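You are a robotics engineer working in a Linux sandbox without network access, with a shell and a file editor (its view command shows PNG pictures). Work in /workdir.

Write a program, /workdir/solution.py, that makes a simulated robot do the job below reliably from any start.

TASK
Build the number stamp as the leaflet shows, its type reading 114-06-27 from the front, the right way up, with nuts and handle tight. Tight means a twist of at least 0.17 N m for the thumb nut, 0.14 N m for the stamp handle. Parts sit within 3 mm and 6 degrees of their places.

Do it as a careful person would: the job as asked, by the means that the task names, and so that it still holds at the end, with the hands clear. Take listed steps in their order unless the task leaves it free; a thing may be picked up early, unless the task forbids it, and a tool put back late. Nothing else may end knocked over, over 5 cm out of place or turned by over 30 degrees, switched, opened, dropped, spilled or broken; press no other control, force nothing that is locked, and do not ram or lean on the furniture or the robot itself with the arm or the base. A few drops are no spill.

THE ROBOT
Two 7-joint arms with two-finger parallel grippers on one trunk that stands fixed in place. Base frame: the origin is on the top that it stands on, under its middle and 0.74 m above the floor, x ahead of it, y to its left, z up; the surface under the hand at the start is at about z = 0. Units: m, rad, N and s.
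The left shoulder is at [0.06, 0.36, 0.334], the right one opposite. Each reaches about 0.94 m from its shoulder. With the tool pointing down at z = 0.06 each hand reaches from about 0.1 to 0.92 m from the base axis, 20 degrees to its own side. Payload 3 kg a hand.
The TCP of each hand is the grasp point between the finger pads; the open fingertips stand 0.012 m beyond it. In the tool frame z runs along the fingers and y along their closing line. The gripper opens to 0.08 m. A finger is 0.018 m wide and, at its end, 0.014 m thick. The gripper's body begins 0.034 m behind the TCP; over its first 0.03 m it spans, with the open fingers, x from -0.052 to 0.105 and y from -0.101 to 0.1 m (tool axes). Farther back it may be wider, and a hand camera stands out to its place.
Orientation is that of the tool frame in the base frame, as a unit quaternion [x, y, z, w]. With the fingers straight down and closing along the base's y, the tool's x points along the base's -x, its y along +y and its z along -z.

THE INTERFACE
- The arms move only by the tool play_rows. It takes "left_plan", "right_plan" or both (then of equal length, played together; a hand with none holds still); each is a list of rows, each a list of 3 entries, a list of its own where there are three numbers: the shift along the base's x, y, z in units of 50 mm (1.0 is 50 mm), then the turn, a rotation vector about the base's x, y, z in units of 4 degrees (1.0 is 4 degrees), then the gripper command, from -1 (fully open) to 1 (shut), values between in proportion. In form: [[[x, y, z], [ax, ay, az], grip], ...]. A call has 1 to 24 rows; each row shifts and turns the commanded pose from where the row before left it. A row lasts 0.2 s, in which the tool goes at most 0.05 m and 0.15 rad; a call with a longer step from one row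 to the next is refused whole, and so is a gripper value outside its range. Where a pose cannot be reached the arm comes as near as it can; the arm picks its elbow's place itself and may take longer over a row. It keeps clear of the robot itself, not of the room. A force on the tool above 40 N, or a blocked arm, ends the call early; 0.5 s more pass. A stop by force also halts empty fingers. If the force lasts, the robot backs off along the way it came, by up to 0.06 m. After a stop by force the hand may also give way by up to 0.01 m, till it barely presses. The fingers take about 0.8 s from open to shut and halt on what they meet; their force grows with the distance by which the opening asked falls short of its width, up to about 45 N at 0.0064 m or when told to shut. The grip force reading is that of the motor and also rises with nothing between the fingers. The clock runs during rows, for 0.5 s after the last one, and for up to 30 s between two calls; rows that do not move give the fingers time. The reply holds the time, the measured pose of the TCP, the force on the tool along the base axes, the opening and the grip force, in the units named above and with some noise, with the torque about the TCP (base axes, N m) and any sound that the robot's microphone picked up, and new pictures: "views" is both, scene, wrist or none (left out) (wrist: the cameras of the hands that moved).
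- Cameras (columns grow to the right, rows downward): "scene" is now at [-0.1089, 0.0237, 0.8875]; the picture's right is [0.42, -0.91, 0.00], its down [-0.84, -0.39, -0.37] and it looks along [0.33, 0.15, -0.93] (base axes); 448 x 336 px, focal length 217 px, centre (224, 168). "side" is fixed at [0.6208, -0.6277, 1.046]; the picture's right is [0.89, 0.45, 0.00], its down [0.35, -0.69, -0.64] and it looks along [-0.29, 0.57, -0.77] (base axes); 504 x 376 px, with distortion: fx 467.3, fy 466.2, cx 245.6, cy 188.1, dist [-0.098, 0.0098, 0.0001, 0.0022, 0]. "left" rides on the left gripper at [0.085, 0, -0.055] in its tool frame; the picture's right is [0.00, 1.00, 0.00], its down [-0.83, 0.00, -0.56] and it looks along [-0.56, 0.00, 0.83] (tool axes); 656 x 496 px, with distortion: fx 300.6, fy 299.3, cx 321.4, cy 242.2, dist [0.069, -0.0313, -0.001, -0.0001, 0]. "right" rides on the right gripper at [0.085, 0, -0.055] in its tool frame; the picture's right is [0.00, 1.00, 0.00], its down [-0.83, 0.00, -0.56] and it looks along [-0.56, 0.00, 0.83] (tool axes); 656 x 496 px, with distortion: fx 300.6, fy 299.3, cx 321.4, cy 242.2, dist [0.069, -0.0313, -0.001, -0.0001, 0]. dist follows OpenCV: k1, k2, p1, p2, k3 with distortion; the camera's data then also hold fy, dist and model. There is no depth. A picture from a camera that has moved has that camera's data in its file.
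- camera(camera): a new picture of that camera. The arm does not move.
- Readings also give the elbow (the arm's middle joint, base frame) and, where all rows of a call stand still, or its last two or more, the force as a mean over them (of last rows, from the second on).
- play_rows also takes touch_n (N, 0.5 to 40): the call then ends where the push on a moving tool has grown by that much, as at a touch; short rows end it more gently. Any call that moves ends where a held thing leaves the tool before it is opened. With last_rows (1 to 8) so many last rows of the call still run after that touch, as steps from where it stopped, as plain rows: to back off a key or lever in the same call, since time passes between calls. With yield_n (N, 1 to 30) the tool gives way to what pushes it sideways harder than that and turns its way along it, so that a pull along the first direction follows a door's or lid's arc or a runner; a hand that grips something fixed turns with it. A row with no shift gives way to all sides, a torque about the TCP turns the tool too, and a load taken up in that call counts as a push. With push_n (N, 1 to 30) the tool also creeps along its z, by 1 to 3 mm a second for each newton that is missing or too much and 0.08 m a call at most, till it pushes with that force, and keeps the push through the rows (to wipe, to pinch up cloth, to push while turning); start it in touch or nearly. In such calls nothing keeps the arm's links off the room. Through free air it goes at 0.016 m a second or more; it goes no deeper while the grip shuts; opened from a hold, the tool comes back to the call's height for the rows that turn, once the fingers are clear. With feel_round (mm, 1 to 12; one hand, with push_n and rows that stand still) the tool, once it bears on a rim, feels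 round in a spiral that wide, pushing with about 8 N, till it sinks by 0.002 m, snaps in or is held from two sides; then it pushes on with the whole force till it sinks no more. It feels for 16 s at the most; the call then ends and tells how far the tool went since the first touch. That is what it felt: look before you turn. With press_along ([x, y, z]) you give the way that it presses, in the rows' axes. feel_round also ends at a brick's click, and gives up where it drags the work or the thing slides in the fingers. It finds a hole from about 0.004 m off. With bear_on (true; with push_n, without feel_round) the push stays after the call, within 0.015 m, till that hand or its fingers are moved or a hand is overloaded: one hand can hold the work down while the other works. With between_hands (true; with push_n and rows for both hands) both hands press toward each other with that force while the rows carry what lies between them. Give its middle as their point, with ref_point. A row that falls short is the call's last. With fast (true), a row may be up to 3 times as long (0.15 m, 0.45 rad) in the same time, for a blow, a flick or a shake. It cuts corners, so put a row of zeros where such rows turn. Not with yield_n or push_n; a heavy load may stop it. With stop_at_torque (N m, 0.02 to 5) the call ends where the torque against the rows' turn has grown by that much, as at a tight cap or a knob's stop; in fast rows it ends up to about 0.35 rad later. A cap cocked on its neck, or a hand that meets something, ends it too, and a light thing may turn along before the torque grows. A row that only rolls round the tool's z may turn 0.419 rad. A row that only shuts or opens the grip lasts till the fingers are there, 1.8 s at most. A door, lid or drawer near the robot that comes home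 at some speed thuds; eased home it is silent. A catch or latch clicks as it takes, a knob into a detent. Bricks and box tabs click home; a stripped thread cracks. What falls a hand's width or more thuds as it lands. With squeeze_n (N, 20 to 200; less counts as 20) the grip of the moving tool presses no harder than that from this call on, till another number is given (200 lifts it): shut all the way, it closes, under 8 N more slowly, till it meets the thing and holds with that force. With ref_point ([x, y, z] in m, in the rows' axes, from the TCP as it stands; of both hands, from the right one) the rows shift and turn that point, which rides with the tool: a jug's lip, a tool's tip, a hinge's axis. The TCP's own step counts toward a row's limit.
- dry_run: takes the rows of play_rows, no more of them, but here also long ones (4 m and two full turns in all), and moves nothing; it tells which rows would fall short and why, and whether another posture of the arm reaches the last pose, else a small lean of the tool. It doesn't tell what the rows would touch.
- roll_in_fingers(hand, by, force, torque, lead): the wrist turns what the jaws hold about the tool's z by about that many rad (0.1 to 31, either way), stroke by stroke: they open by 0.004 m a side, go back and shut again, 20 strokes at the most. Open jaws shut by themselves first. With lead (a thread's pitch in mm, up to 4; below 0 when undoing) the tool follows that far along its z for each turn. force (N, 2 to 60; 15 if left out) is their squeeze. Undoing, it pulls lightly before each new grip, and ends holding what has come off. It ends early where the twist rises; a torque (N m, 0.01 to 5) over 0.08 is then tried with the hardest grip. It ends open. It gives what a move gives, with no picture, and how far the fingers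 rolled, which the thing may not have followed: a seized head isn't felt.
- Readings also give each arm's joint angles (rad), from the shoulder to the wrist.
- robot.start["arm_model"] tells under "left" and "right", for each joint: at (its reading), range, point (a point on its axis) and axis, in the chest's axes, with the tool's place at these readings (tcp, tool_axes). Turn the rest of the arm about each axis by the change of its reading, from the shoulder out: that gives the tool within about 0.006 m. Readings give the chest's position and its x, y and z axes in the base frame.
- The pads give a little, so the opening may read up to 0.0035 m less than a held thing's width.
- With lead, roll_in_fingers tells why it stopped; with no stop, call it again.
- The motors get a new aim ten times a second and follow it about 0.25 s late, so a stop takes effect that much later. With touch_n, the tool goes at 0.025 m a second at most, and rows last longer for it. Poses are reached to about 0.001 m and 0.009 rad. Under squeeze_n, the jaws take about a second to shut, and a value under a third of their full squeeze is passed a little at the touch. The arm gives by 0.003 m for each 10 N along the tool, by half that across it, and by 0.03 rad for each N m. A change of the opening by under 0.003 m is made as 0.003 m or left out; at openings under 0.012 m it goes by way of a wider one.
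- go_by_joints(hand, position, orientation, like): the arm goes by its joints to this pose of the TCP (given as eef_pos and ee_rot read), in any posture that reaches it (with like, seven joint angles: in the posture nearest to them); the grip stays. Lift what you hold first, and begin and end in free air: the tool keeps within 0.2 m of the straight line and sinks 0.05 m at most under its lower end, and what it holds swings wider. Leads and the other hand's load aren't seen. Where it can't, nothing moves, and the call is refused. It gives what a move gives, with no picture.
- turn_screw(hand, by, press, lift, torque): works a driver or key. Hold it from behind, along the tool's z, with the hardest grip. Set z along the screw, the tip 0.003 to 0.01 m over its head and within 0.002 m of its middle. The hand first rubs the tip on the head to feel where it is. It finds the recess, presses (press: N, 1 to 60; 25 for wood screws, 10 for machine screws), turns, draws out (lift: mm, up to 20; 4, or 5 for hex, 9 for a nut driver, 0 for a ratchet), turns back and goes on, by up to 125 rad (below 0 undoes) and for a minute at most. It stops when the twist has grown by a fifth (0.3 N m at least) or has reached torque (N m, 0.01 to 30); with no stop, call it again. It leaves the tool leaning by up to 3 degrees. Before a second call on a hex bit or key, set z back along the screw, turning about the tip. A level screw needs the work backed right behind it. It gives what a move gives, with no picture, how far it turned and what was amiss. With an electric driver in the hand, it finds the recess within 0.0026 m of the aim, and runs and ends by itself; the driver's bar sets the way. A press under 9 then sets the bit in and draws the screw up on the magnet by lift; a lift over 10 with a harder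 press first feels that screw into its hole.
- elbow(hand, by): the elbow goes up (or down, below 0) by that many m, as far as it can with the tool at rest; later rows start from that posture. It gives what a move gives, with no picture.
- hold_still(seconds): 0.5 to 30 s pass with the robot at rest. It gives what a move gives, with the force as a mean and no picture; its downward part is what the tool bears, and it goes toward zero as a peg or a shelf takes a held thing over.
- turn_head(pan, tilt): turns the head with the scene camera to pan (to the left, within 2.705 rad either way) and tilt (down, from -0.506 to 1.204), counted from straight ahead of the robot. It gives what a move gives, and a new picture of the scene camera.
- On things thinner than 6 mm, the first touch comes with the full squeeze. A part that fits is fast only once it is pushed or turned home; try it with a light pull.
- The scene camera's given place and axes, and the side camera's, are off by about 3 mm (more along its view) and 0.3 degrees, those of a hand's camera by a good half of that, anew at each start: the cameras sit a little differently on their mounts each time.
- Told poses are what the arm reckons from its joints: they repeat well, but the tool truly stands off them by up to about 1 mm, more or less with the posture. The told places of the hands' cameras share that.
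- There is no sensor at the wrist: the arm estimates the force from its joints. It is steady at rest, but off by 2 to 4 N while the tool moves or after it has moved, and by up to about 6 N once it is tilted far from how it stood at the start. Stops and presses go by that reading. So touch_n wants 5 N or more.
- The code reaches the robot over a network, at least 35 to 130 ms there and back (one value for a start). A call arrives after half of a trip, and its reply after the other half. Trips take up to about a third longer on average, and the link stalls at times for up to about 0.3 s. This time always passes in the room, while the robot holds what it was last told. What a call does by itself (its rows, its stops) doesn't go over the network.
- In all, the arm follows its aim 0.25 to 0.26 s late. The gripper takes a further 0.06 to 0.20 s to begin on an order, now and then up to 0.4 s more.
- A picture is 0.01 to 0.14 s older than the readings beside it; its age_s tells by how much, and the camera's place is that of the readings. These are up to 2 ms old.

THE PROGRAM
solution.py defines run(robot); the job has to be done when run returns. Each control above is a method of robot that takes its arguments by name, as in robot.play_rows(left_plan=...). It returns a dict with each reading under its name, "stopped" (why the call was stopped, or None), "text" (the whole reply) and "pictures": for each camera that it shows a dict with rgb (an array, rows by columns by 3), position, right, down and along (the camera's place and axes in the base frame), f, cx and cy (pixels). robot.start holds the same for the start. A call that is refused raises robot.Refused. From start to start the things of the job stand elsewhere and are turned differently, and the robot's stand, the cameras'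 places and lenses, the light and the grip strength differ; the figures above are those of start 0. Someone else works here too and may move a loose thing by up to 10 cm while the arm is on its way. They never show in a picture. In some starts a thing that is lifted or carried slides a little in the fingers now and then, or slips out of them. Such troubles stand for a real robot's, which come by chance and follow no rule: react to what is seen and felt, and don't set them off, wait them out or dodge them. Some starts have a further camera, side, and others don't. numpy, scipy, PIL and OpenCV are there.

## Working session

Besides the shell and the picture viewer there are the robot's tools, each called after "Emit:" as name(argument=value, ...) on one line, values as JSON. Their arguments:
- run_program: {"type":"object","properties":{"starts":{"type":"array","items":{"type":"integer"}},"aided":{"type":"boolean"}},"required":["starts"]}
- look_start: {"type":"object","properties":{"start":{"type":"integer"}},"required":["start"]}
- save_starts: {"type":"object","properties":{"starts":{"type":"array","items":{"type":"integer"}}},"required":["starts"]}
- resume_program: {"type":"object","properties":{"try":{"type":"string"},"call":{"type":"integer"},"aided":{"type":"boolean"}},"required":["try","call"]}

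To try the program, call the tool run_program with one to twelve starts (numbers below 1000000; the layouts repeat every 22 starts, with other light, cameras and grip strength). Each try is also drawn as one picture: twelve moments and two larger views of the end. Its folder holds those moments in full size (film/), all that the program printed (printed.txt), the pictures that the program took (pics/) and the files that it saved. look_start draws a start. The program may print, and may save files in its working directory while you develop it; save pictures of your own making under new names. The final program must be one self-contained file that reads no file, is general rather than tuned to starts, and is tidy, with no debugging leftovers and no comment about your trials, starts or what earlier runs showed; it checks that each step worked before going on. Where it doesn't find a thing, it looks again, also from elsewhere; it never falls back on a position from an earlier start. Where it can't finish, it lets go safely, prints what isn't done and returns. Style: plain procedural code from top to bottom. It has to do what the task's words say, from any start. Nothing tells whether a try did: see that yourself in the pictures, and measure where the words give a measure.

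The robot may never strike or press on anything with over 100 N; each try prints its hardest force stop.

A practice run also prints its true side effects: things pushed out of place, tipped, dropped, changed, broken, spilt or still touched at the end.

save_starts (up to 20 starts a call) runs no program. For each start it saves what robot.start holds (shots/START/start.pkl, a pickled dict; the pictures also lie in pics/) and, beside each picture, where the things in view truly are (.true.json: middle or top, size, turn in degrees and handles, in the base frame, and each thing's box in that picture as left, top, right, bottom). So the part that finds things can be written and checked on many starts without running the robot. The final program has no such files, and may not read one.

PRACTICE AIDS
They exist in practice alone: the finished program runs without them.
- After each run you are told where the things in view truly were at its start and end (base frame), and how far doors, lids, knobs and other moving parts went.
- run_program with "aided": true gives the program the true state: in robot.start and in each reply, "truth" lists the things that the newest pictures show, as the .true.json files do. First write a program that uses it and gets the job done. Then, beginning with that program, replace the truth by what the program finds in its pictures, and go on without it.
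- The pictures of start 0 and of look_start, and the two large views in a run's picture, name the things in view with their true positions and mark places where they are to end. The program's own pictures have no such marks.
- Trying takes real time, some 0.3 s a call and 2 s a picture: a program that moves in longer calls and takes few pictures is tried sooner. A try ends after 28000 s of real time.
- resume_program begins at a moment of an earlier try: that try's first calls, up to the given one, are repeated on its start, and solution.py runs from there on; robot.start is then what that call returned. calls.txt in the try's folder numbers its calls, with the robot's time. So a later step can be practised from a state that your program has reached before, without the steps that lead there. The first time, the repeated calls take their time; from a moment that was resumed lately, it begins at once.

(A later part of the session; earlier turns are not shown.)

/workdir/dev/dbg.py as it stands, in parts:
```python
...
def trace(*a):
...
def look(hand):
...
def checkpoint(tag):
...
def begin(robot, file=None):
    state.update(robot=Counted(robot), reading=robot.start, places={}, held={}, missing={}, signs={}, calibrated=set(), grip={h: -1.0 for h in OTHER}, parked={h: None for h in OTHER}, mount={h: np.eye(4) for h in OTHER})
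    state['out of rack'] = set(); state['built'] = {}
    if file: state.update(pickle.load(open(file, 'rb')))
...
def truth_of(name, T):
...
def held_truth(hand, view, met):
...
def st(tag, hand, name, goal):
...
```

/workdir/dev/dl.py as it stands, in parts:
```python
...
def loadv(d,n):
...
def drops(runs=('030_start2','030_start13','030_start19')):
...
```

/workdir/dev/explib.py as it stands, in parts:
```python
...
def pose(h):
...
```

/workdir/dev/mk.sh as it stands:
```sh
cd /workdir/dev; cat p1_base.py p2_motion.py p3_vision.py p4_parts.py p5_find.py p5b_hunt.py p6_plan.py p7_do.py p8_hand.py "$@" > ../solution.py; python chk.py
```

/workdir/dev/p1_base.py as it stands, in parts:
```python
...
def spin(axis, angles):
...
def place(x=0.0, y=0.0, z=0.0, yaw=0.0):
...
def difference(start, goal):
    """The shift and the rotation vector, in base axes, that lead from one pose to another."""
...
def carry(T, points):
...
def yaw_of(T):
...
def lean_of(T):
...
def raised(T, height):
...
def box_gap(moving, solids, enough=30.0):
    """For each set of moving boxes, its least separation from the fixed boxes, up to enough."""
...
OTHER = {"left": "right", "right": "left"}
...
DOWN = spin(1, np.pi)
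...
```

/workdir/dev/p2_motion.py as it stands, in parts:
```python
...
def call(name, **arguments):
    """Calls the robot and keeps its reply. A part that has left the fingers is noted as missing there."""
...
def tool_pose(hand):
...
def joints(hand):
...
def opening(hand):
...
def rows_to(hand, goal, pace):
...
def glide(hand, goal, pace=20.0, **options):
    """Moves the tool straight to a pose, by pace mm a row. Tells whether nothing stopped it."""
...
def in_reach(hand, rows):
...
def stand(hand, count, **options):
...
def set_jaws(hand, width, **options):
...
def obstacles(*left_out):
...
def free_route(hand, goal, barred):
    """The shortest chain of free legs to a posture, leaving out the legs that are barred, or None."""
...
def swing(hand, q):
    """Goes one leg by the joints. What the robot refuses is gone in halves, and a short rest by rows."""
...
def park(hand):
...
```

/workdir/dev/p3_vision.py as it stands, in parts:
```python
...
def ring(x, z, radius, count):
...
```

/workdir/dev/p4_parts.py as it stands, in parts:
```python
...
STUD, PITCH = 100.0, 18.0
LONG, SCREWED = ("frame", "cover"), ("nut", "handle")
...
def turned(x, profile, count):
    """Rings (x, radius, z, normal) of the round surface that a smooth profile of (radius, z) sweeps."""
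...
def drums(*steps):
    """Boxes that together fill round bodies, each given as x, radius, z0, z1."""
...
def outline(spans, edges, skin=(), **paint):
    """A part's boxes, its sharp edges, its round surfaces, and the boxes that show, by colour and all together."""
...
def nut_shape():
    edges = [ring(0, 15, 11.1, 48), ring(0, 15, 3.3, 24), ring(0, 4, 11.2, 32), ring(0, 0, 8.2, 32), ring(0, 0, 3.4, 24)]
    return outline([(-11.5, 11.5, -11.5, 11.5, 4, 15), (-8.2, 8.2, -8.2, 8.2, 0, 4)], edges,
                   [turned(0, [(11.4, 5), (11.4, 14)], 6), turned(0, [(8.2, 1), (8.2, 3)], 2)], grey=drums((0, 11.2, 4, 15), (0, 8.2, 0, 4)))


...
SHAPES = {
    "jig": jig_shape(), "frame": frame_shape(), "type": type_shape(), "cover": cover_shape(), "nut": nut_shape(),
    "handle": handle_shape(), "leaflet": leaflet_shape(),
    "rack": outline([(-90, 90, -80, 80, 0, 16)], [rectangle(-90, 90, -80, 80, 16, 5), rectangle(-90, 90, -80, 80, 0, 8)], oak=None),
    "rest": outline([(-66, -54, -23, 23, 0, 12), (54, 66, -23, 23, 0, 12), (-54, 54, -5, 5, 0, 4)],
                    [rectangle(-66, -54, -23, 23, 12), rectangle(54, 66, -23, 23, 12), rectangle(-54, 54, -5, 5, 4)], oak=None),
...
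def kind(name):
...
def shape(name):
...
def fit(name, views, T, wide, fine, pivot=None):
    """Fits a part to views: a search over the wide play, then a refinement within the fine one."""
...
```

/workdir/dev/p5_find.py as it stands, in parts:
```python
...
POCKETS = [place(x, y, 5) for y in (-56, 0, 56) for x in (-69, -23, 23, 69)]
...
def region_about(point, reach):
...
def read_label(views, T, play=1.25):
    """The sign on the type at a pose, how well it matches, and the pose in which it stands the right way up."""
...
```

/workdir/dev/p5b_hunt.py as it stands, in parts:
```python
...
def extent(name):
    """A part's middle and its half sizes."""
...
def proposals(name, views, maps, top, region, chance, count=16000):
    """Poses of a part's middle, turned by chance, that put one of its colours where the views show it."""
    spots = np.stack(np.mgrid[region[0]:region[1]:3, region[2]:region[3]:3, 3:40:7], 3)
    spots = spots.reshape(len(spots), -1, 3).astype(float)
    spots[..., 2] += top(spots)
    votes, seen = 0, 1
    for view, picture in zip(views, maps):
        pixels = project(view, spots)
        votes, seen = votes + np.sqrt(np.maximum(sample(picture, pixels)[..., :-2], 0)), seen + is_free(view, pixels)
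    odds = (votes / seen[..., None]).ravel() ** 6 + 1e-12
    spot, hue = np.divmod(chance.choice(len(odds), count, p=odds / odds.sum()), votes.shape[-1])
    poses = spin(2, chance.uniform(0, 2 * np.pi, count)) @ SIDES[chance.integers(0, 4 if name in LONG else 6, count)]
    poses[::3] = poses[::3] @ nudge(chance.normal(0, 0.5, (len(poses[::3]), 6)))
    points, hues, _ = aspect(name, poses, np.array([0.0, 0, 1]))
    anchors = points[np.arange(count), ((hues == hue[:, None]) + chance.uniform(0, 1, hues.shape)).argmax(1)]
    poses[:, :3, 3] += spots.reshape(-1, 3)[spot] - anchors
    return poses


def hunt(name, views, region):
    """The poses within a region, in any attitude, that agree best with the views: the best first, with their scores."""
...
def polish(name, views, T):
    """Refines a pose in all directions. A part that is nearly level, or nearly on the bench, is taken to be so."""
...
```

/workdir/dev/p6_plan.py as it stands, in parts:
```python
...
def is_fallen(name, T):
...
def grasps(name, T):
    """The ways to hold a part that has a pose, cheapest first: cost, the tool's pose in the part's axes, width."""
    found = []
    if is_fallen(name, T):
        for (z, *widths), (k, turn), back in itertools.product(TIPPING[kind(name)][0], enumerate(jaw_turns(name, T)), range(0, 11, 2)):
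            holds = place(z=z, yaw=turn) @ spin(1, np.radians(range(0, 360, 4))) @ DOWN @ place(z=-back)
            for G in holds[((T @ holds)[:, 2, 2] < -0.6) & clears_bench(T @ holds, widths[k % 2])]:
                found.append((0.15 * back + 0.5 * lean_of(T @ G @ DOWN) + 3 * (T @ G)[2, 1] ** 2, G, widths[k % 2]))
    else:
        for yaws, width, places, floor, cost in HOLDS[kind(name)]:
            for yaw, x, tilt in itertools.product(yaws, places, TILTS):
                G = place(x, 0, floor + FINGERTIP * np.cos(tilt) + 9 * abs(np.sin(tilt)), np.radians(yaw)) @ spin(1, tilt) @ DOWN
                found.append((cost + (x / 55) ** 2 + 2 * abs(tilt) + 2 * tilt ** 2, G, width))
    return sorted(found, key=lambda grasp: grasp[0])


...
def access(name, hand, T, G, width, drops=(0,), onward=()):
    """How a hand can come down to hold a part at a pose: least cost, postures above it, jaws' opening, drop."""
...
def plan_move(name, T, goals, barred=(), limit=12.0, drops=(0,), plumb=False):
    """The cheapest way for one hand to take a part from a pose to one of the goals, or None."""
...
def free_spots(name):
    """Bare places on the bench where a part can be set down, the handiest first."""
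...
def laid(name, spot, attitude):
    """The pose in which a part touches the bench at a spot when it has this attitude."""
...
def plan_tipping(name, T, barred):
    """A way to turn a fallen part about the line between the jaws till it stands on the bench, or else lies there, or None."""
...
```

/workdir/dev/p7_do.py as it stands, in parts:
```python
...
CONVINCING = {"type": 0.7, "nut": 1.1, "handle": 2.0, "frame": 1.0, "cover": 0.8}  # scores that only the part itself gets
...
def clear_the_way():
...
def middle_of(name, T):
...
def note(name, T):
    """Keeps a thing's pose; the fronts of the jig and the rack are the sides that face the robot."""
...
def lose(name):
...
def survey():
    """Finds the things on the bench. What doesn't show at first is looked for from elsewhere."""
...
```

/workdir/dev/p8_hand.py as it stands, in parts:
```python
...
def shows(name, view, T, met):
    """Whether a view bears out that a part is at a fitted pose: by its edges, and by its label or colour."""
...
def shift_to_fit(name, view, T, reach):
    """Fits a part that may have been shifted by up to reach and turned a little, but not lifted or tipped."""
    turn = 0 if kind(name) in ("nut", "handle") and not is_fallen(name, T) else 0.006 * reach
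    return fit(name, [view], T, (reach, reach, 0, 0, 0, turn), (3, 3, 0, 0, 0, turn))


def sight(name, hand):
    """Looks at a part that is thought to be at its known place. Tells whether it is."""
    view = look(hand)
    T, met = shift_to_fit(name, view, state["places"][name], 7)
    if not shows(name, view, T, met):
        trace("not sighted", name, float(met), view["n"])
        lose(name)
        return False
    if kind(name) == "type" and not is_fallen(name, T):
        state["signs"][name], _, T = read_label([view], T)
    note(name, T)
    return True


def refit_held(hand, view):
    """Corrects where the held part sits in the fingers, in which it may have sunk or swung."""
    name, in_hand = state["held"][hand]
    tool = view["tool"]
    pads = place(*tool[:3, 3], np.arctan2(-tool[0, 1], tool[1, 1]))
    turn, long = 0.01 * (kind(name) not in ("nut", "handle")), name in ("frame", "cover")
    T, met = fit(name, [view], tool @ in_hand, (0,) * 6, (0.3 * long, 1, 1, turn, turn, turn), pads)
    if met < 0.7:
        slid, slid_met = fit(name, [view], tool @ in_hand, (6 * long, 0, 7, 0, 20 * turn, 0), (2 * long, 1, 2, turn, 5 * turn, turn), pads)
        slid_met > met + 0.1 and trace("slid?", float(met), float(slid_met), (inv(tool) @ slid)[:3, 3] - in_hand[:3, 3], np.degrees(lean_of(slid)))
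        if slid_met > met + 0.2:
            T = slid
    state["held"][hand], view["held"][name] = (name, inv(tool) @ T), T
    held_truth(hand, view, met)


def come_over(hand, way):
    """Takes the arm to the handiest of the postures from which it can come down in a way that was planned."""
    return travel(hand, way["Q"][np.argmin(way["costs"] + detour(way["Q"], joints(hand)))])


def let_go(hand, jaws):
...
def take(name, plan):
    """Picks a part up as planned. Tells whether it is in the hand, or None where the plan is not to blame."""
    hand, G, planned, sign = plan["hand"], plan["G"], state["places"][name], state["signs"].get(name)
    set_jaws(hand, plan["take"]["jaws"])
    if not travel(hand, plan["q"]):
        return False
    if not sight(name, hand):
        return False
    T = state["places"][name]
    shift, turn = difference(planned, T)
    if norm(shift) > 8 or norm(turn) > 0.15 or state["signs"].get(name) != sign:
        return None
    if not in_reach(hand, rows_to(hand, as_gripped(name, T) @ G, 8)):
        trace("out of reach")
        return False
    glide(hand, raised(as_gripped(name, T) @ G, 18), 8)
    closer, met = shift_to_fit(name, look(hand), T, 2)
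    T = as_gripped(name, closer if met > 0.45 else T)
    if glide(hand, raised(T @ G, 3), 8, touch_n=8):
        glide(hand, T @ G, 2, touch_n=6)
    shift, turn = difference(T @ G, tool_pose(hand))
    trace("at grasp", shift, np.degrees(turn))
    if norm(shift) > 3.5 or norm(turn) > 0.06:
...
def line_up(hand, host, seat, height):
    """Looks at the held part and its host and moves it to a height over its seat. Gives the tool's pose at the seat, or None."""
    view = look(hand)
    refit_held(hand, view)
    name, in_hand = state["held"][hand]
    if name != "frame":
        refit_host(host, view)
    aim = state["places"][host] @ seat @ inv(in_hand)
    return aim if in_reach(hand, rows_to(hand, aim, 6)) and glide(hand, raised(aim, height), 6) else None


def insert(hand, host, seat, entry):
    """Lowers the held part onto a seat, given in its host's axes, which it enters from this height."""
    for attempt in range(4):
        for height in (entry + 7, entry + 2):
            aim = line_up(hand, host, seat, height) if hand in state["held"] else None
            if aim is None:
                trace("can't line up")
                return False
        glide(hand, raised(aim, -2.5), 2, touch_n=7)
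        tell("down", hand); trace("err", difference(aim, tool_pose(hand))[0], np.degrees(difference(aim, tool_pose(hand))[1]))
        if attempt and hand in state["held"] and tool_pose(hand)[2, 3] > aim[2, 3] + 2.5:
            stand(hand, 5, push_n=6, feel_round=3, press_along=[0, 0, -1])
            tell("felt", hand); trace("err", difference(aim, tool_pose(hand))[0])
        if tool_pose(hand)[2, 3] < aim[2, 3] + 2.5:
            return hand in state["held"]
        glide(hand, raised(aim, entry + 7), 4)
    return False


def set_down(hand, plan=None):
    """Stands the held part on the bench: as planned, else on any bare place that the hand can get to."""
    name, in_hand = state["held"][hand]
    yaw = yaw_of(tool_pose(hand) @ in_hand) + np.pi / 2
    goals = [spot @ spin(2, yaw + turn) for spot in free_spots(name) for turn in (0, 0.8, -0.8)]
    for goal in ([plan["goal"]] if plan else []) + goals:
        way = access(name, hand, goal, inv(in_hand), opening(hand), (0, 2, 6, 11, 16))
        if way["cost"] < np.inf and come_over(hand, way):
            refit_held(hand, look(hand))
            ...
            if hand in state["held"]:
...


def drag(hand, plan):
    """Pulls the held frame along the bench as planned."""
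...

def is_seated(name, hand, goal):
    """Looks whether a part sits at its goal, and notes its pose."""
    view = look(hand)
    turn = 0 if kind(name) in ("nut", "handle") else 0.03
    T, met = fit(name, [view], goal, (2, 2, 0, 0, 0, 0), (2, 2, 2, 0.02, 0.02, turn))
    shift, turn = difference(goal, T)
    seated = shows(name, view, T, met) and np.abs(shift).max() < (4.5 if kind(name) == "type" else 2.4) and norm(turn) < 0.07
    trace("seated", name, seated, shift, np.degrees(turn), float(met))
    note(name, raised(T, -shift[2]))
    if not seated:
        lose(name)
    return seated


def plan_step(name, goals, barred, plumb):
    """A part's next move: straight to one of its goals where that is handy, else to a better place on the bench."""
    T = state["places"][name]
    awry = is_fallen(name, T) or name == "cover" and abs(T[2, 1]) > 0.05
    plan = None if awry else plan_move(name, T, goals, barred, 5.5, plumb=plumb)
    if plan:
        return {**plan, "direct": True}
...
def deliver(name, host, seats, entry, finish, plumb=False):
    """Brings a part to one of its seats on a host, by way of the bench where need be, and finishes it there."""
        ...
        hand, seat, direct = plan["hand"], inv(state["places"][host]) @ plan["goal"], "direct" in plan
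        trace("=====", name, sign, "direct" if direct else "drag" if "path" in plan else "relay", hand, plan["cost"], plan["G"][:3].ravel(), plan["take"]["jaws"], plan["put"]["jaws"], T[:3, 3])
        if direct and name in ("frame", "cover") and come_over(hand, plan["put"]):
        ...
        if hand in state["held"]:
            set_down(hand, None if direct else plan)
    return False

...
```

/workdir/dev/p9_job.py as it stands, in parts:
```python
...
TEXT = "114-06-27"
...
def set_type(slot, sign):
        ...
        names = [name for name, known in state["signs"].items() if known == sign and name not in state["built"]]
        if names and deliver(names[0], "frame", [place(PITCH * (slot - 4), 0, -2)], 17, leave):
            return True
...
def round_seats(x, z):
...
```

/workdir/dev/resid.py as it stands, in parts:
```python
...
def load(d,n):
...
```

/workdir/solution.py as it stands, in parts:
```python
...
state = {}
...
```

View /tmp/m.png

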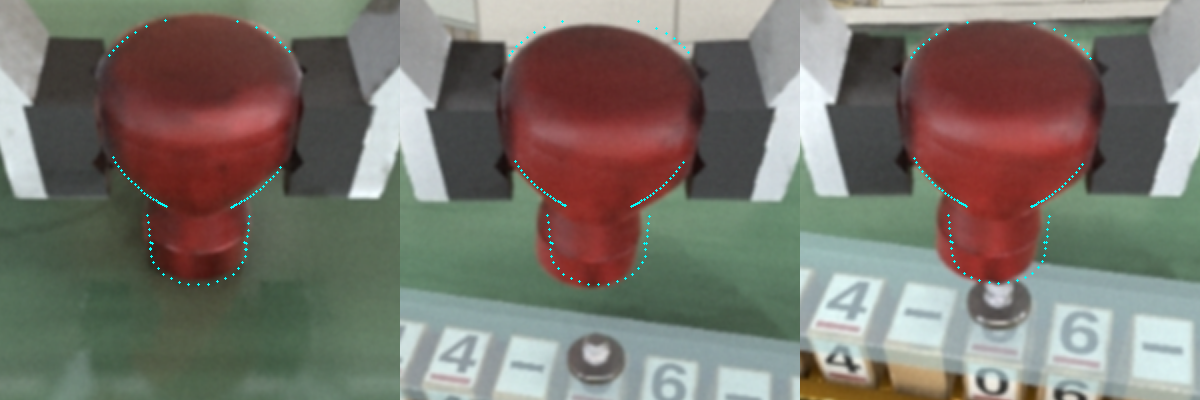

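```bash
cd /workdir/dev && cat > t43.py <<'E'
from dl import *
for d in ['031_start4','031_start7','031_start9','026_start0','026_start5','026_start8','031_start1']:
  d='/workdir/runs/'+d
  for f in sorted(glob.glob(d+'/v*.pkl')):
    n=int(f[-7:-4]); v,P=loadv(d,n); state['places']=P
    for name,T in v['held'].items():
        if kind(name) not in SCREWED: continue
        t=min([t for t in v['truth'] if kind(name) in t['name']],key=lambda t:norm(np.array(t['centre'])*1000-T[:3,3])); tool=v['tool']; pads=place(*tool[:3,3],np.arctan2(-tool[0,1],tool[1,1]))
        out=[]
        for wide,fine in (((0,)*6,(0,1,1,0,0,0)),((0,)*6,(0,1,1,0.01,0.01,0)),((0,0,7,.12*(name=='handle'),.2,0),(0,1,2,0.03,.05,0))):
            U,met=fit(name,[v],T,wide,fine,pads); out.append('%.2f l%.1f e%.1f'%(met,np.degrees(lean_of(U)),norm(carry(U,extent(name)[0])-np.array(t['centre'])*1000)))
        print(d[-7:],n,name[:3],t['tilt'],' | '.join(out))
E
python t43.py
```

```text
_start4 94 nut 1 0.53 l0.4 e1.0 | 0.54 l0.5 e0.9 | 0.73 l2.5 e0.6
_start4 95 nut 0 0.46 l0.2 e1.1 | 0.45 l0.2 e1.1 | 0.72 l2.7 e0.8
_start4 100 nut 0 0.76 l0.3 e1.3 | 0.83 l0.7 e1.3 | 0.86 l1.6 e1.2
_start4 101 nut 1 0.72 l0.2 e1.3 | 0.80 l0.5 e1.2 | 0.82 l1.3 e1.1
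_start4 107 han 6 0.42 l0.2 e1.4 | 0.39 l0.2 e1.4 | 0.76 l5.2 e1.5
_start4 108 han 6 0.54 l0.4 e1.1 | 0.57 l0.5 e1.1 | 0.82 l5.8 e1.1
_start7 97 nut 1 0.67 l0.3 e0.7 | 0.69 l0.4 e0.7 | 0.81 l1.9 e0.5
_start7 98 nut 1 0.67 l0.4 e1.5 | 0.69 l0.4 e1.5 | 0.82 l1.8 e1.3
_start7 103 nut 0 0.81 l0.1 e1.3 | 0.86 l0.4 e1.2 | 0.89 l0.8 e1.2
_start7 107 nut 0 0.75 l0.1 e1.2 | 0.83 l0.7 e1.1 | 0.87 l1.7 e1.0
_start7 108 nut 0 0.75 l0.1 e1.4 | 0.84 l0.7 e1.4 | 0.88 l1.7 e1.3
_start7 114 han 0 0.79 l0.1 e0.4 | 0.76 l0.3 e0.4 | 0.81 l1.2 e0.5
_start7 115 han 0 0.69 l0.1 e0.5 | 0.77 l0.3 e0.5 | 0.79 l1.8 e0.7
_start9 93 nut 0 0.48 l0.3 e0.6 | 0.48 l0.4 e0.7 | 0.65 l2.6 e0.6
_start9 94 nut 0 0.46 l0.3 e0.9 | 0.48 l0.2 e0.9 | 0.69 l2.4 e1.2
_start9 99 nut 1 0.55 l0.6 e0.6 | 0.67 l1.0 e0.5 | 0.68 l2.7 e0.6
_start9 100 nut 0 0.54 l0.1 e1.0 | 0.60 l0.5 e0.9 | 0.68 l2.1 e0.7
_start9 105 han 0 0.79 l0.1 e0.5 | 0.79 l0.1 e0.6 | 0.85 l1.2 e0.7
_start9 106 han 0 0.75 l0.1 e0.4 | 0.73 l0.1 e0.5 | 0.83 l1.2 e0.5
_start0 35 nut 0 0.55 l0.3 e1.6 | 0.64 l0.8 e1.5 | 0.78 l1.9 e1.4
_start0 36 nut 0 0.58 l0.3 e1.4 | 0.66 l0.8 e1.3 | 0.79 l1.9 e1.1
_start0 41 nut 0 0.52 l0.2 e1.0 | 0.59 l0.5 e0.9 | 0.77 l2.5 e0.7
_start0 42 nut 0 0.48 l0.1 e1.3 | 0.55 l0.6 e1.3 | 0.74 l2.6 e1.0
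_start0 48 han 1 0.78 l0.2 e0.5 | 0.79 l0.4 e0.5 | 0.86 l1.1 e0.6
_start0 49 han 1 0.79 l0.3 e0.4 | 0.82 l0.3 e0.4 | 0.85 l0.9 e0.4
_start5 35 nut 0 0.52 l0.4 e1.6 | 0.54 l0.8 e1.5 | 0.70 l2.8 e1.3
_start5 36 nut 0 0.52 l0.2 e0.9 | 0.56 l0.3 e0.9 | 0.74 l2.3 e0.8
_start5 41 nut 1 0.53 l0.5 e0.8 | 0.52 l0.4 e0.8 | 0.65 l2.8 e0.7
_start5 42 nut 0 0.55 l0.1 e0.6 | 0.58 l0.3 e0.6 | 0.74 l2.3 e0.6
_start5 47 han 0 0.80 l0.5 e0.6 | 0.81 l0.3 e0.6 | 0.82 l0.9 e0.5
_start5 48 han 0 0.77 l0.4 e0.9 | 0.81 l0.3 e0.8 | 0.81 l1.1 e0.7
_start8 38 nut 1 0.46 l0.7 e0.7 | 0.46 l1.2 e0.7 | 0.74 l3.4 e0.6
_start8 39 nut 1 0.45 l0.9 e1.1 | 0.49 l1.3 e1.1 | 0.72 l3.5 e0.9
_start8 44 nut 1 0.44 l1.3 e0.9 | 0.50 l1.7 e0.8 | 0.63 l3.5 e0.5
_start8 45 nut 1 0.48 l0.7 e0.7 | 0.55 l1.1 e0.6 | 0.64 l3.0 e0.4
_start8 50 han 1 0.77 l1.2 e1.0 | 0.79 l1.1 e1.0 | 0.83 l0.7 e1.1
_start8 51 han 1 0.76 l0.7 e0.8 | 0.82 l0.6 e0.8 | 0.80 l0.3 e0.9
_start1 122 nut 90 0.35 l0.1 e4.6 | 0.32 l0.1 e4.6 | 0.46 l1.8 e3.1
_start1 126 nut 90 0.36 l0.7 e2.9 | 0.36 l0.8 e2.9 | 0.51 l8.0 e3.2
_start1 127 nut 90 0.32 l0.7 e2.8 | 0.29 l0.7 e2.8 | 0.44 l5.3 e2.6
_start1 135 nut 90 0.62 l0.4 e6.0 | 0.54 l0.3 e6.0 | 0.59 l3.5 e6.5
_start1 136 nut 90 0.33 l0.8 e6.0 | 0.31 l0.8 e6.0 | 0.45 l9.9 e7.4
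_start1 151 nut 0 0.90 l0.2 e1.4 | 0.89 l0.4 e1.3 | 0.89 l0.6 e1.3
```

```bash
cd /workdir/dev && cat > t44.py <<'E'
from dl import *
cases=[]
for d in ['031_start4','031_start7','031_start9','026_start0','026_start5','026_start8']:
  d='/workdir/runs/'+d
  for f in sorted(glob.glob(d+'/v*.pkl')):
    n=int(f[-7:-4]); v,P=pickle.load(open(f,'rb'))
    for name,T in v['held'].items():
        if kind(name)=='nut':
            v,P=loadv(d,n); tool=v['tool']; cases.append(([v],T,(0.3,1,1,0.003,0.003,0),place(*tool[:3,3],np.arctan2(-tool[0,1],tool[1,1])),{}))
cases=cases[::2]
D=pickle.load(open('/tmp/drops.pkl','rb')); state['places']={}
for i in (8,9,20,21,31):
    e=D[i]; vs=[loadv(e['d'],n)[0] for n in e['ns']]; state['bench']=e['bench']; state['places']=loadv(e['d'],e['ns'][0])[1]
    T=polish('nut',vs,hunt('nut',vs,region_about(e['before'][:3,3],170))[0][1])[0]; cases+=[(vs,T,(1,1,1,.02,.02,0),T,state['places'])]*2
d='/workdir/runs/031_start1'; vs=[loadv(d,n)[0] for n in (112,113,114,115,120)]; state['places']={}
T=polish('nut',vs,hunt('nut',vs,region_about(np.array([364,-12]),30))[0][1])[0]; print(T); cases+=[(vs,T,(1,1,1,.02,.02,0),T,{})]*3
def model(p):
    r1,h1,zh,r2,z2,r3,h2,rs=p
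    edges = [ring(0, 15, r1, 48), ring(0, zh, h1, 24), ring(0, z2, r2, 32), ring(0, 0, r3, 32), ring(0, 0, h2, 24)]
    SHAPES['nut']=outline([(-11.5, 11.5, -11.5, 11.5, 4, 15), (-8.2, 8.2, -8.2, 8.2, 0, 4)], edges,[turned(0, [(rs, 5), (rs, 14)], 6), turned(0, [(r3, 1), (r3, 3)], 2)], grey=drums((0, min(r1,r2), z2, min(zh,15)), (0, r3, 0, z2)))
def score(p):
    model(p); m=[]
    for vs,T,fine,piv,P in cases:
        state['places']=P; m.append(fit('nut',vs,T,(0,)*6,fine,piv)[1])
    return np.mean(m[:-13]),np.mean(m[-13:])
p=np.array([11.1,3.3,15,11.2,4,8.2,3.4,11.4]); best=score(p); print(best)
for step in (0.5,0.3,0.15):
    for k in range(8):
        for s in (1,-1):
            while True:
                q=p.copy(); q[k]+=s*step; sc=score(q)
                if sum(sc)>sum(best)+0.004: p,best=q,sc
                else: break
    print(p,best)
E
OMP_NUM_THREADS=1 python t44.py
```

```text
[[ -1.    -0.06  -0.02 365.02]
 [  0.03  -0.04  -1.    -5.8 ]
 [  0.06  -1.     0.04  10.8 ]
 [  0.     0.     0.     1.  ]]
(np.float32(0.6080624), np.float32(0.7014848))
[10.6  3.3 15.  10.7  4.   7.7  2.9 11.4] (np.float32(0.84400564), np.float32(0.71394306))
[10.6  3.  15.  11.   4.3  8.   2.9 11.4] (np.float32(0.909352), np.float32(0.73779994))
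[10.6  3.  15.  11.   4.3  8.   2.9 11.4] (np.float32(0.909352), np.float32(0.73779994))
```

```bash
cd /workdir/dev && python - <<'E'
p='p4_parts.py'; s=open(p).read()
s=s.replace("[ring(0, 15, 11.1, 48), ring(0, 15, 3.3, 24), ring(0, 4, 11.2, 32), ring(0, 0, 8.2, 32), ring(0, 0, 3.4, 24)]","[ring(0, 15, 10.6, 48), ring(0, 15, 3, 24), ring(0, 4.3, 11, 32), ring(0, 0, 8, 32), ring(0, 0, 3, 24)]")
s=s.replace("turned(0, [(8.2, 1), (8.2, 3)], 2)], grey=drums((0, 11.2, 4, 15), (0, 8.2, 0, 4)))","turned(0, [(8, 1), (8, 3)], 2)], grey=drums((0, 10.8, 4.3, 15), (0, 8, 0, 4.3)))")
s=s.replace("(-8.2, 8.2, -8.2, 8.2, 0, 4)","(-8, 8, -8, 8, 0, 4)")
open(p,'w').write(s)

p='p8_hand.py'; s=open(p).read()
s=s.replace('''    if kind(name) == "type" and not is_fallen(name, T):
        state["signs"][name], _, T = read_label([view], T)
    note(name, T)
    return True
''','''    if kind(name) == "type" and not is_fallen(name, T):
        sign, _, T = read_label([view], T)
        if sign != state["signs"][name] and name in state["out of rack"]:
            lose(name)
            name = f"type {len(POCKETS) + len(state['signs'])}"
            state["out of rack"].add(name)
        state["signs"][name] = sign
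    note(name, T)
    return True
''')
s=s.replace('''        trace("not sighted", name, float(met), view["n"])
''','''        trace("not sighted", name, float(met), view["n"])
        state["misses"].append(middle_of(name, T))
''')
a=s.index('def refit_held('); b=s.index('def come_over(')
s=s[:a]+'''def refit_held(hand, view):
    """Corrects where the held part sits in the fingers, in which it may have sunk or swung."""
    name, in_hand = state["held"][hand]
    tool, long = view["tool"], name in LONG
    pads = place(*tool[:3, 3], np.arctan2(-tool[0, 1], tool[1, 1]))
    tilt, turn, sway = 0.01 * (kind(name) not in SCREWED), 0.01 * (kind(name) not in SCREWED), 0.03 * (name == "handle")
    T, met = fit(name, [view], tool @ in_hand, (0,) * 6, (0.3 * long, 1, 1, tilt, tilt, turn), pads)
    if met < 0.7:
        slid, slid_met = fit(name, [view], tool @ in_hand, (6 * long, 0, 7, 4 * sway, 0.2, 0), (2 * long, 1, 2, 0.01 + sway, 0.05, turn), pads)
        slid_met > met + 0.1 and trace("slid?", float(met), float(slid_met), (inv(tool) @ slid)[:3, 3] - in_hand[:3, 3], np.degrees(lean_of(slid)))
        if slid_met > met + 0.2:
            T = slid
    state["held"][hand], view["held"][name] = (name, inv(tool) @ T), T
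    held_truth(hand, view, met)


'''.replace("tilt, turn, sway = 0.01 * (kind(name) not in SCREWED), 0.01 * (kind(name) not in SCREWED), 0.03","turn, sway = 0.01 * (kind(name) not in SCREWED), 0.03").replace("1, 1, tilt, tilt, turn","1, 1, turn, turn, turn")+s[b:]
s=s.replace('''    if not sight(name, hand):
        return False
    T = state["places"][name]
    shift, turn = difference(planned, T)
    if norm(shift) > 8 or norm(turn) > 0.15 or state["signs"].get(name) != sign:
        return None
''','''    if not sight(name, hand):
        return False
    if name not in state["places"] or state["signs"].get(name) != sign:
        return None
    T = state["places"][name]
    shift, turn = difference(planned, T)
    if norm(shift) > 8 or norm(turn) > 0.15:
        return None
''')
s=s.replace('''        set_jaws(hand, plan["take"]["jaws"])
        lose(name)
''','''        set_jaws(hand, plan["take"]["jaws"])
        state["misses"].append(middle_of(name, T))
        lose(name)
''')
s=s.replace('''kind(name) in ("nut", "handle")''','kind(name) in SCREWED').replace('''name in ("frame", "cover")''','name in LONG')
s=s.replace('''    aim = state["places"][host] @ seat @ inv(in_hand)
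''','''    aim = state["places"][host] @ seat @ inv(in_hand)
    if kind(name) in SCREWED and lean_of(view["held"][name]) > 0.06:
        return None
''')
s=s.replace('''        glide(hand, raised(aim, -2.5), 2, touch_n=7)
''','''        if entry < 5 or glide(hand, raised(aim, 3), 2, touch_n=7):
            glide(hand, raised(aim, -2.5), 1, touch_n=7)
''')
a=s.index('def set_down('); b=s.index('def drag(')
s=s[:a]+'''def set_down(hand, plan):
    """Puts the held part on the bench: where a relay was planned, else on any bare place that the hand can get to."""
    name, in_hand = state["held"][hand]
    fallen = is_fallen(name, plan["start"])
    attitude = plan["start"] if fallen else spin(2, yaw_of(tool_pose(hand) @ in_hand))
    goals = [laid(name, spot, spin(2, turn) @ attitude) for spot in free_spots(name) for turn in (0, 0.8, -0.8, 1.6, -1.6)]
    for goal in [plan["goal"]] * ("direct" not in plan) + goals:
        way = access(name, hand, goal, inv(state["held"][hand][1]), opening(hand), (0, 2, 6, 11, 16))
        if way["cost"] < np.inf and box_gap(goal @ shape(name)["solids"], obstacles()) > 5 and come_over(hand, way):
            refit_held(hand, look(hand))
            aim = raised(goal, way["drop"]) @ inv(state["held"][hand][1])
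            if in_reach(hand, rows_to(hand, aim, 8)):
                if glide(hand, raised(aim, 14), 8):
                    glide(hand, raised(aim, -2), 2, touch_n=6)
                if hand in state["held"]:
                    let_go(hand, way["jaws"])
                    note(name, place(*state["places"][name][:2, 3], 0, yaw_of(goal)))
                    if fallen:
                        lose(name)
        if hand not in state["held"]:
            return


'''+s[b:]
a=s.index('def is_seated('); b=s.index('def plan_step(')
s=s[:a]+'''def is_seated(name, hand, goal):
    """Looks whether a part sits at its goal, a type with its sign the right way up, and notes its pose."""
    view = look(hand)
    if kind(name) == "type":
        sign, match, T = read_label([view], goal, 3)
        seated = sign == state["signs"][name] and match > 0.55 and np.allclose(T, goal)
        trace("seated", name, seated, sign, float(match))
    else:
        T, met = fit(name, [view], goal, (2, 2, 0, 0, 0, 0), (2, 2, 2, 0.02, 0.02, 0.03))
        shift, turn = difference(goal, T)
        seated = shows(name, view, T, met) and np.abs(shift).max() < 2.4 and norm(turn) < 0.07
        trace("seated", name, seated, shift, np.degrees(turn), float(met))
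    note(name, place(*T[:2, 3], goal[2, 3], yaw_of(T)))
    if not seated:
        lose(name)
    return seated


'''+s[b:]
s=s.replace('''    awry = is_fallen(name, T) or name == "cover" and abs(T[2, 1]) > 0.05
    plan = None if awry else plan_move(name, T, goals, barred, 5.5, plumb=plumb)
''','''    if is_fallen(name, T):
        return plan_tipping(name, T, barred)
    plan = None if name == "cover" and abs(T[2, 1]) > 0.05 else plan_move(name, T, goals, barred, 5.5, plumb=plumb)
''')
s=s.replace('''            set_down(hand, None if direct else plan)
''','''            set_down(hand, plan)
        if hand in state["held"]:
            return False
''')
s=s.replace('''"drag" if "path" in plan else "relay", hand,''','''"drag" if "path" in plan else "relay %.0f->%.0f" % (np.degrees(lean_of(T)), np.degrees(lean_of(plan["goal"]))), hand,''')
open(p,'w').write(s)

p='p9_job.py'; s=open(p).read()
s=s.replace('''        if names and deliver(names[0],''','''        names.sort(key=lambda name: name not in state["places"])
        if names and deliver(names[0],''')
open(p,'w').write(s)

p='dbg.py'; s=open(p).read()
s=s.replace("state['built'] = {}","state['built'] = {}; state['misses'] = []")
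s+='''def true_near(name, T):
    t, c = truth_of(name, T)
    return t and ((np.array(t['centre']) * 1000).round(), t['tilt'])
_travel, _rise = travel, rise
def let_slip(hand):
    """practice only: opens the fingers on the way, to try the recovery"""
    name, in_hand = state['held'][hand]; rng = state['rng']; g = 1 - (opening(hand) + 8) / 40; v = list(rng.normal(0, 0.15, 2)) + [0.1]
    w = list(rng.normal(0, 0.5, 3)); state['slips'].remove(name if name in state['slips'] else kind(name)); state['held'].pop(hand)
    state['missing'][name] = tool_pose(hand) @ in_hand; trace('LOST (let slip)', name, state['missing'][name][:3, 3])
    call('play_rows', **{hand + '_plan': [[v, w, 1]] * 2 + [[v, w, g]] * 3}); state['grip'][hand] = g; stand(hand, 6)
def travel(hand, goal):
    if hand in state['held'] and (state['held'][hand][0] in state.get('slips', ()) or kind(state['held'][hand][0]) in state.get('slips', ())) and state['rng'].uniform() < state.get('p', 0.7):
        route = free_route(hand, goal, []); u = state['rng'].uniform(-0.3, 1.2)
        if route is not None:
            if u > 1: _travel(hand, goal)
            elif u > 0: swing(hand, joints(hand) + u * (route[0] - joints(hand)))
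            if hand in state['held']: let_slip(hand)
            return False
    return _travel(hand, goal)
'''
open(p,'w').write(s)
E
cat > x12.py <<'E'

def run(robot):
    begin(robot); state['tries'] = 10; state['rng'] = np.random.default_rng(int(robot.start['left_eef_pos'][0] * 1e4))
    state['slips'] = ['frame', 'type', 'type', 'type', 'cover', 'nut 1', 'nut 2', 'handle']; state['p'] = 1
    clear_the_way(); survey(); checkpoint('survey')
    trace('RESULT frame', deliver('frame', 'jig', [place(z=17)], 7, leave))
    state['p'] = 0.6
    for slot, sign in enumerate(TEXT[:3]): trace('RESULT type', sign, set_type(slot, sign))
    state['p'] = 1
    if 'frame' in state['places']: trace('RESULT cover', deliver("cover", "frame", [place(z=34), place(z=34, yaw=np.pi)], 13, leave))
    for name, x, z in (('nut 1', -STUD, 45), ('nut 2', STUD, 45), ('handle', 0, 47.5)):
        def finish(name, plan, goal):
            st('on stud', plan['hand'], name, goal); let_go(plan['hand'], 40); return True
        trace('RESULT', name, deliver(name, 'frame', round_seats(x, z), 3, finish, plumb=True))
    for hand in OTHER: park(hand)
E
sh mk.sh p9_job.py dbg.py x12.py
cat > t45.py <<'E'
from dl import *
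D=pickle.load(open('/tmp/drops.pkl','rb')); a,b=map(int,sys.argv[1:3]); seen=[]
for i in range(a,b):
    e=D[i]; vs=[loadv(e['d'],n)[0] for n in e['ns']]; state['places']=loadv(e['d'],e['ns'][0])[1]; state['bench']=e['bench']; name=e['name']
    for sc,T in hunt(name,vs,region_about(e['before'][:3,3],170))[:3]:
        T,met=polish(name,vs,T); c=middle_of(name,T)
        if sc<CONVINCING[kind(name)] or met<.6 or any(norm(c-u)<8 for u in seen) or not is_fallen(name,T): continue
        seen.append(c); t0=time.time(); plan=plan_tipping(name,T,[])
        print(i,name[:4],c.round(),'lean %.0f'%np.degrees(lean_of(T)),'%.0fs'%(time.time()-t0),plan and (plan['hand'],round(plan['cost'],1),'to %.0f'%np.degrees(lean_of(plan['goal'])),'tilts %.0f %.0f'%tuple(np.degrees(lean_of(P@plan['G']@DOWN)) for P in (T,plan['goal'])),plan['G'][:3,3].round(),plan['take']['jaws'],plan['put']['drop']),flush=True)
E
export OMP_NUM_THREADS=1; timeout 560 python t45.py 0 17 > /tmp/a.txt 2>&1 & timeout 560 python t45.py 17 34 > /tmp/b.txt 2>&1; wait; cat /tmp/a.txt /tmp/b.txt | sed 's/  */ /g; s/np.float64//g'
```

```text
0 type [100. 498. 7.] lean 89 7s ('left', (4.1), 'to 90', 'tilts 17 18', array([-8., 0., 31.]), 36, 0)
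1 type [394. 218. 8.] lean 88 2s ('right', (1.6), 'to 90', 'tilts 1 2', array([ 6., 0., 29.]), 36, 0)
2 type [232. 343. 34.] lean 179 6s None
2 type [209. 366. 24.] lean 19 19s ('left', (3.4), 'to 0', 'tilts 13 32', array([ 0., 0., 29.]), 30, 0)
3 type [396. 149. 7.] lean 90 1s ('right', (3.7), 'to 0', 'tilts 26 64', array([ 9., 0., 33.]), 36, 0)
4 type [295. 38. 26.] lean 42 11s ('left', (3.1), 'to 0', 'tilts 24 32', array([ 5., 0., 37.]), 30, 0)
5 type [405. 532. 8.] lean 89 2s ('left', (3.0), 'to 0', 'tilts 29 60', array([ 9., 0., 34.]), 36, 0)
6 type [ 461. -140. 8.] lean 87 2s ('right', (1.8), 'to 90', 'tilts 2 2', array([-6., 0., 9.]), 30, 0)
7 type [342. 81. 18.] lean 180 2s None
8 nut [403. 167. 8.] lean 178 1s None
9 nut [373. 128. 8.] lean 179 1s None
10 hand [347. 44. 13.] lean 74 77s None
11 type [220. 179. 10.] lean 88 2s ('right', (1.1), 'to 90', 'tilts 0 2', array([ 0., 2., 29.]), 30, 3)
12 type [411. -87. 11.] lean 87 4s ('right', (3.2), 'to 0', 'tilts 23 64', array([-0., -5., 32.]), 30, 3)
13 type [ 201. -183. 8.] lean 89 12s None
14 type [337. 139. 25.] lean 66 8s ('right', (1.3), 'to 0', 'tilts 6 60', array([-0., -2., 30.]), 30, 0)
16 type [ 309. -108. 8.] lean 88 3s ('right', (2.7), 'to 0', 'tilts 24 64', array([-7., 0., 33.]), 36, 0)
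17 type [412. 238. 11.] lean 88 4s ('left', (2.6), 'to 0', 'tilts 48 40', array([ 0., 5., 35.]), 30, 3)
17 type [220. 179. 11.] lean 88 1s ('right', (3.0), 'to 0', 'tilts 24 64', array([ 0., 9., 33.]), 30, 0)
18 type [ 309. -108. 7.] lean 89 2s ('right', (2.7), 'to 0', 'tilts 29 60', array([ 9., 0., 34.]), 36, 0)
18 type [411. -87. 11.] lean 87 3s ('right', (3.2), 'to 0', 'tilts 23 64', array([-0., -5., 32.]), 30, 3)
19 type [ 201. -183. 8.] lean 89 12s None
19 type [ 313. -148. 8.] lean 93 4s ('right', (1.8), 'to 90', 'tilts 11 14', array([-6., 0., 8.]), 36, 3)
20 nut [ 366. -215. 11.] lean 88 3s ('left', (3.5), 'to 12', 'tilts 28 48', array([ 0., 5., 13.]), 39, 0)
22 hand [422. -23. 17.] lean 178 8s ('right', (2.8), 'to 90', 'tilts 37 54', array([-2., -4., -1.]), 34, 3)
23 type [312. 429. 8.] lean 88 1s ('right', (3.2), 'to 0', 'tilts 24 64', array([ 9., 0., 33.]), 36, 0)
23 type [197. 409. 8.] lean 86 3s None
24 type [ 185. -114. 8.] lean 89 0s ('left', (5.1), 'to 0', 'tilts 25 64', array([-9., 0., 33.]), 30, 0)
26 type [463. -15. 9.] lean 92 0s ('left', (1.8), 'to 90', 'tilts 6 2', array([-8., 0., 29.]), 36, 0)
27 type [369. -1. 10.] lean 90 1s ('left', (1.0), 'to 90', 'tilts 2 2', array([ 0., 4., 29.]), 30, 0)
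29 type [417. 2. 7.] lean 90 2s ('right', (1.8), 'to 90', 'tilts 6 6', array([-8., 0., 30.]), 36, 0)
33 hand [172. -19. 13.] lean 76 3s ('right', (4.5), 'to 0', 'tilts 12 64', array([ 2., 1., 29.]), 36, 3)
```

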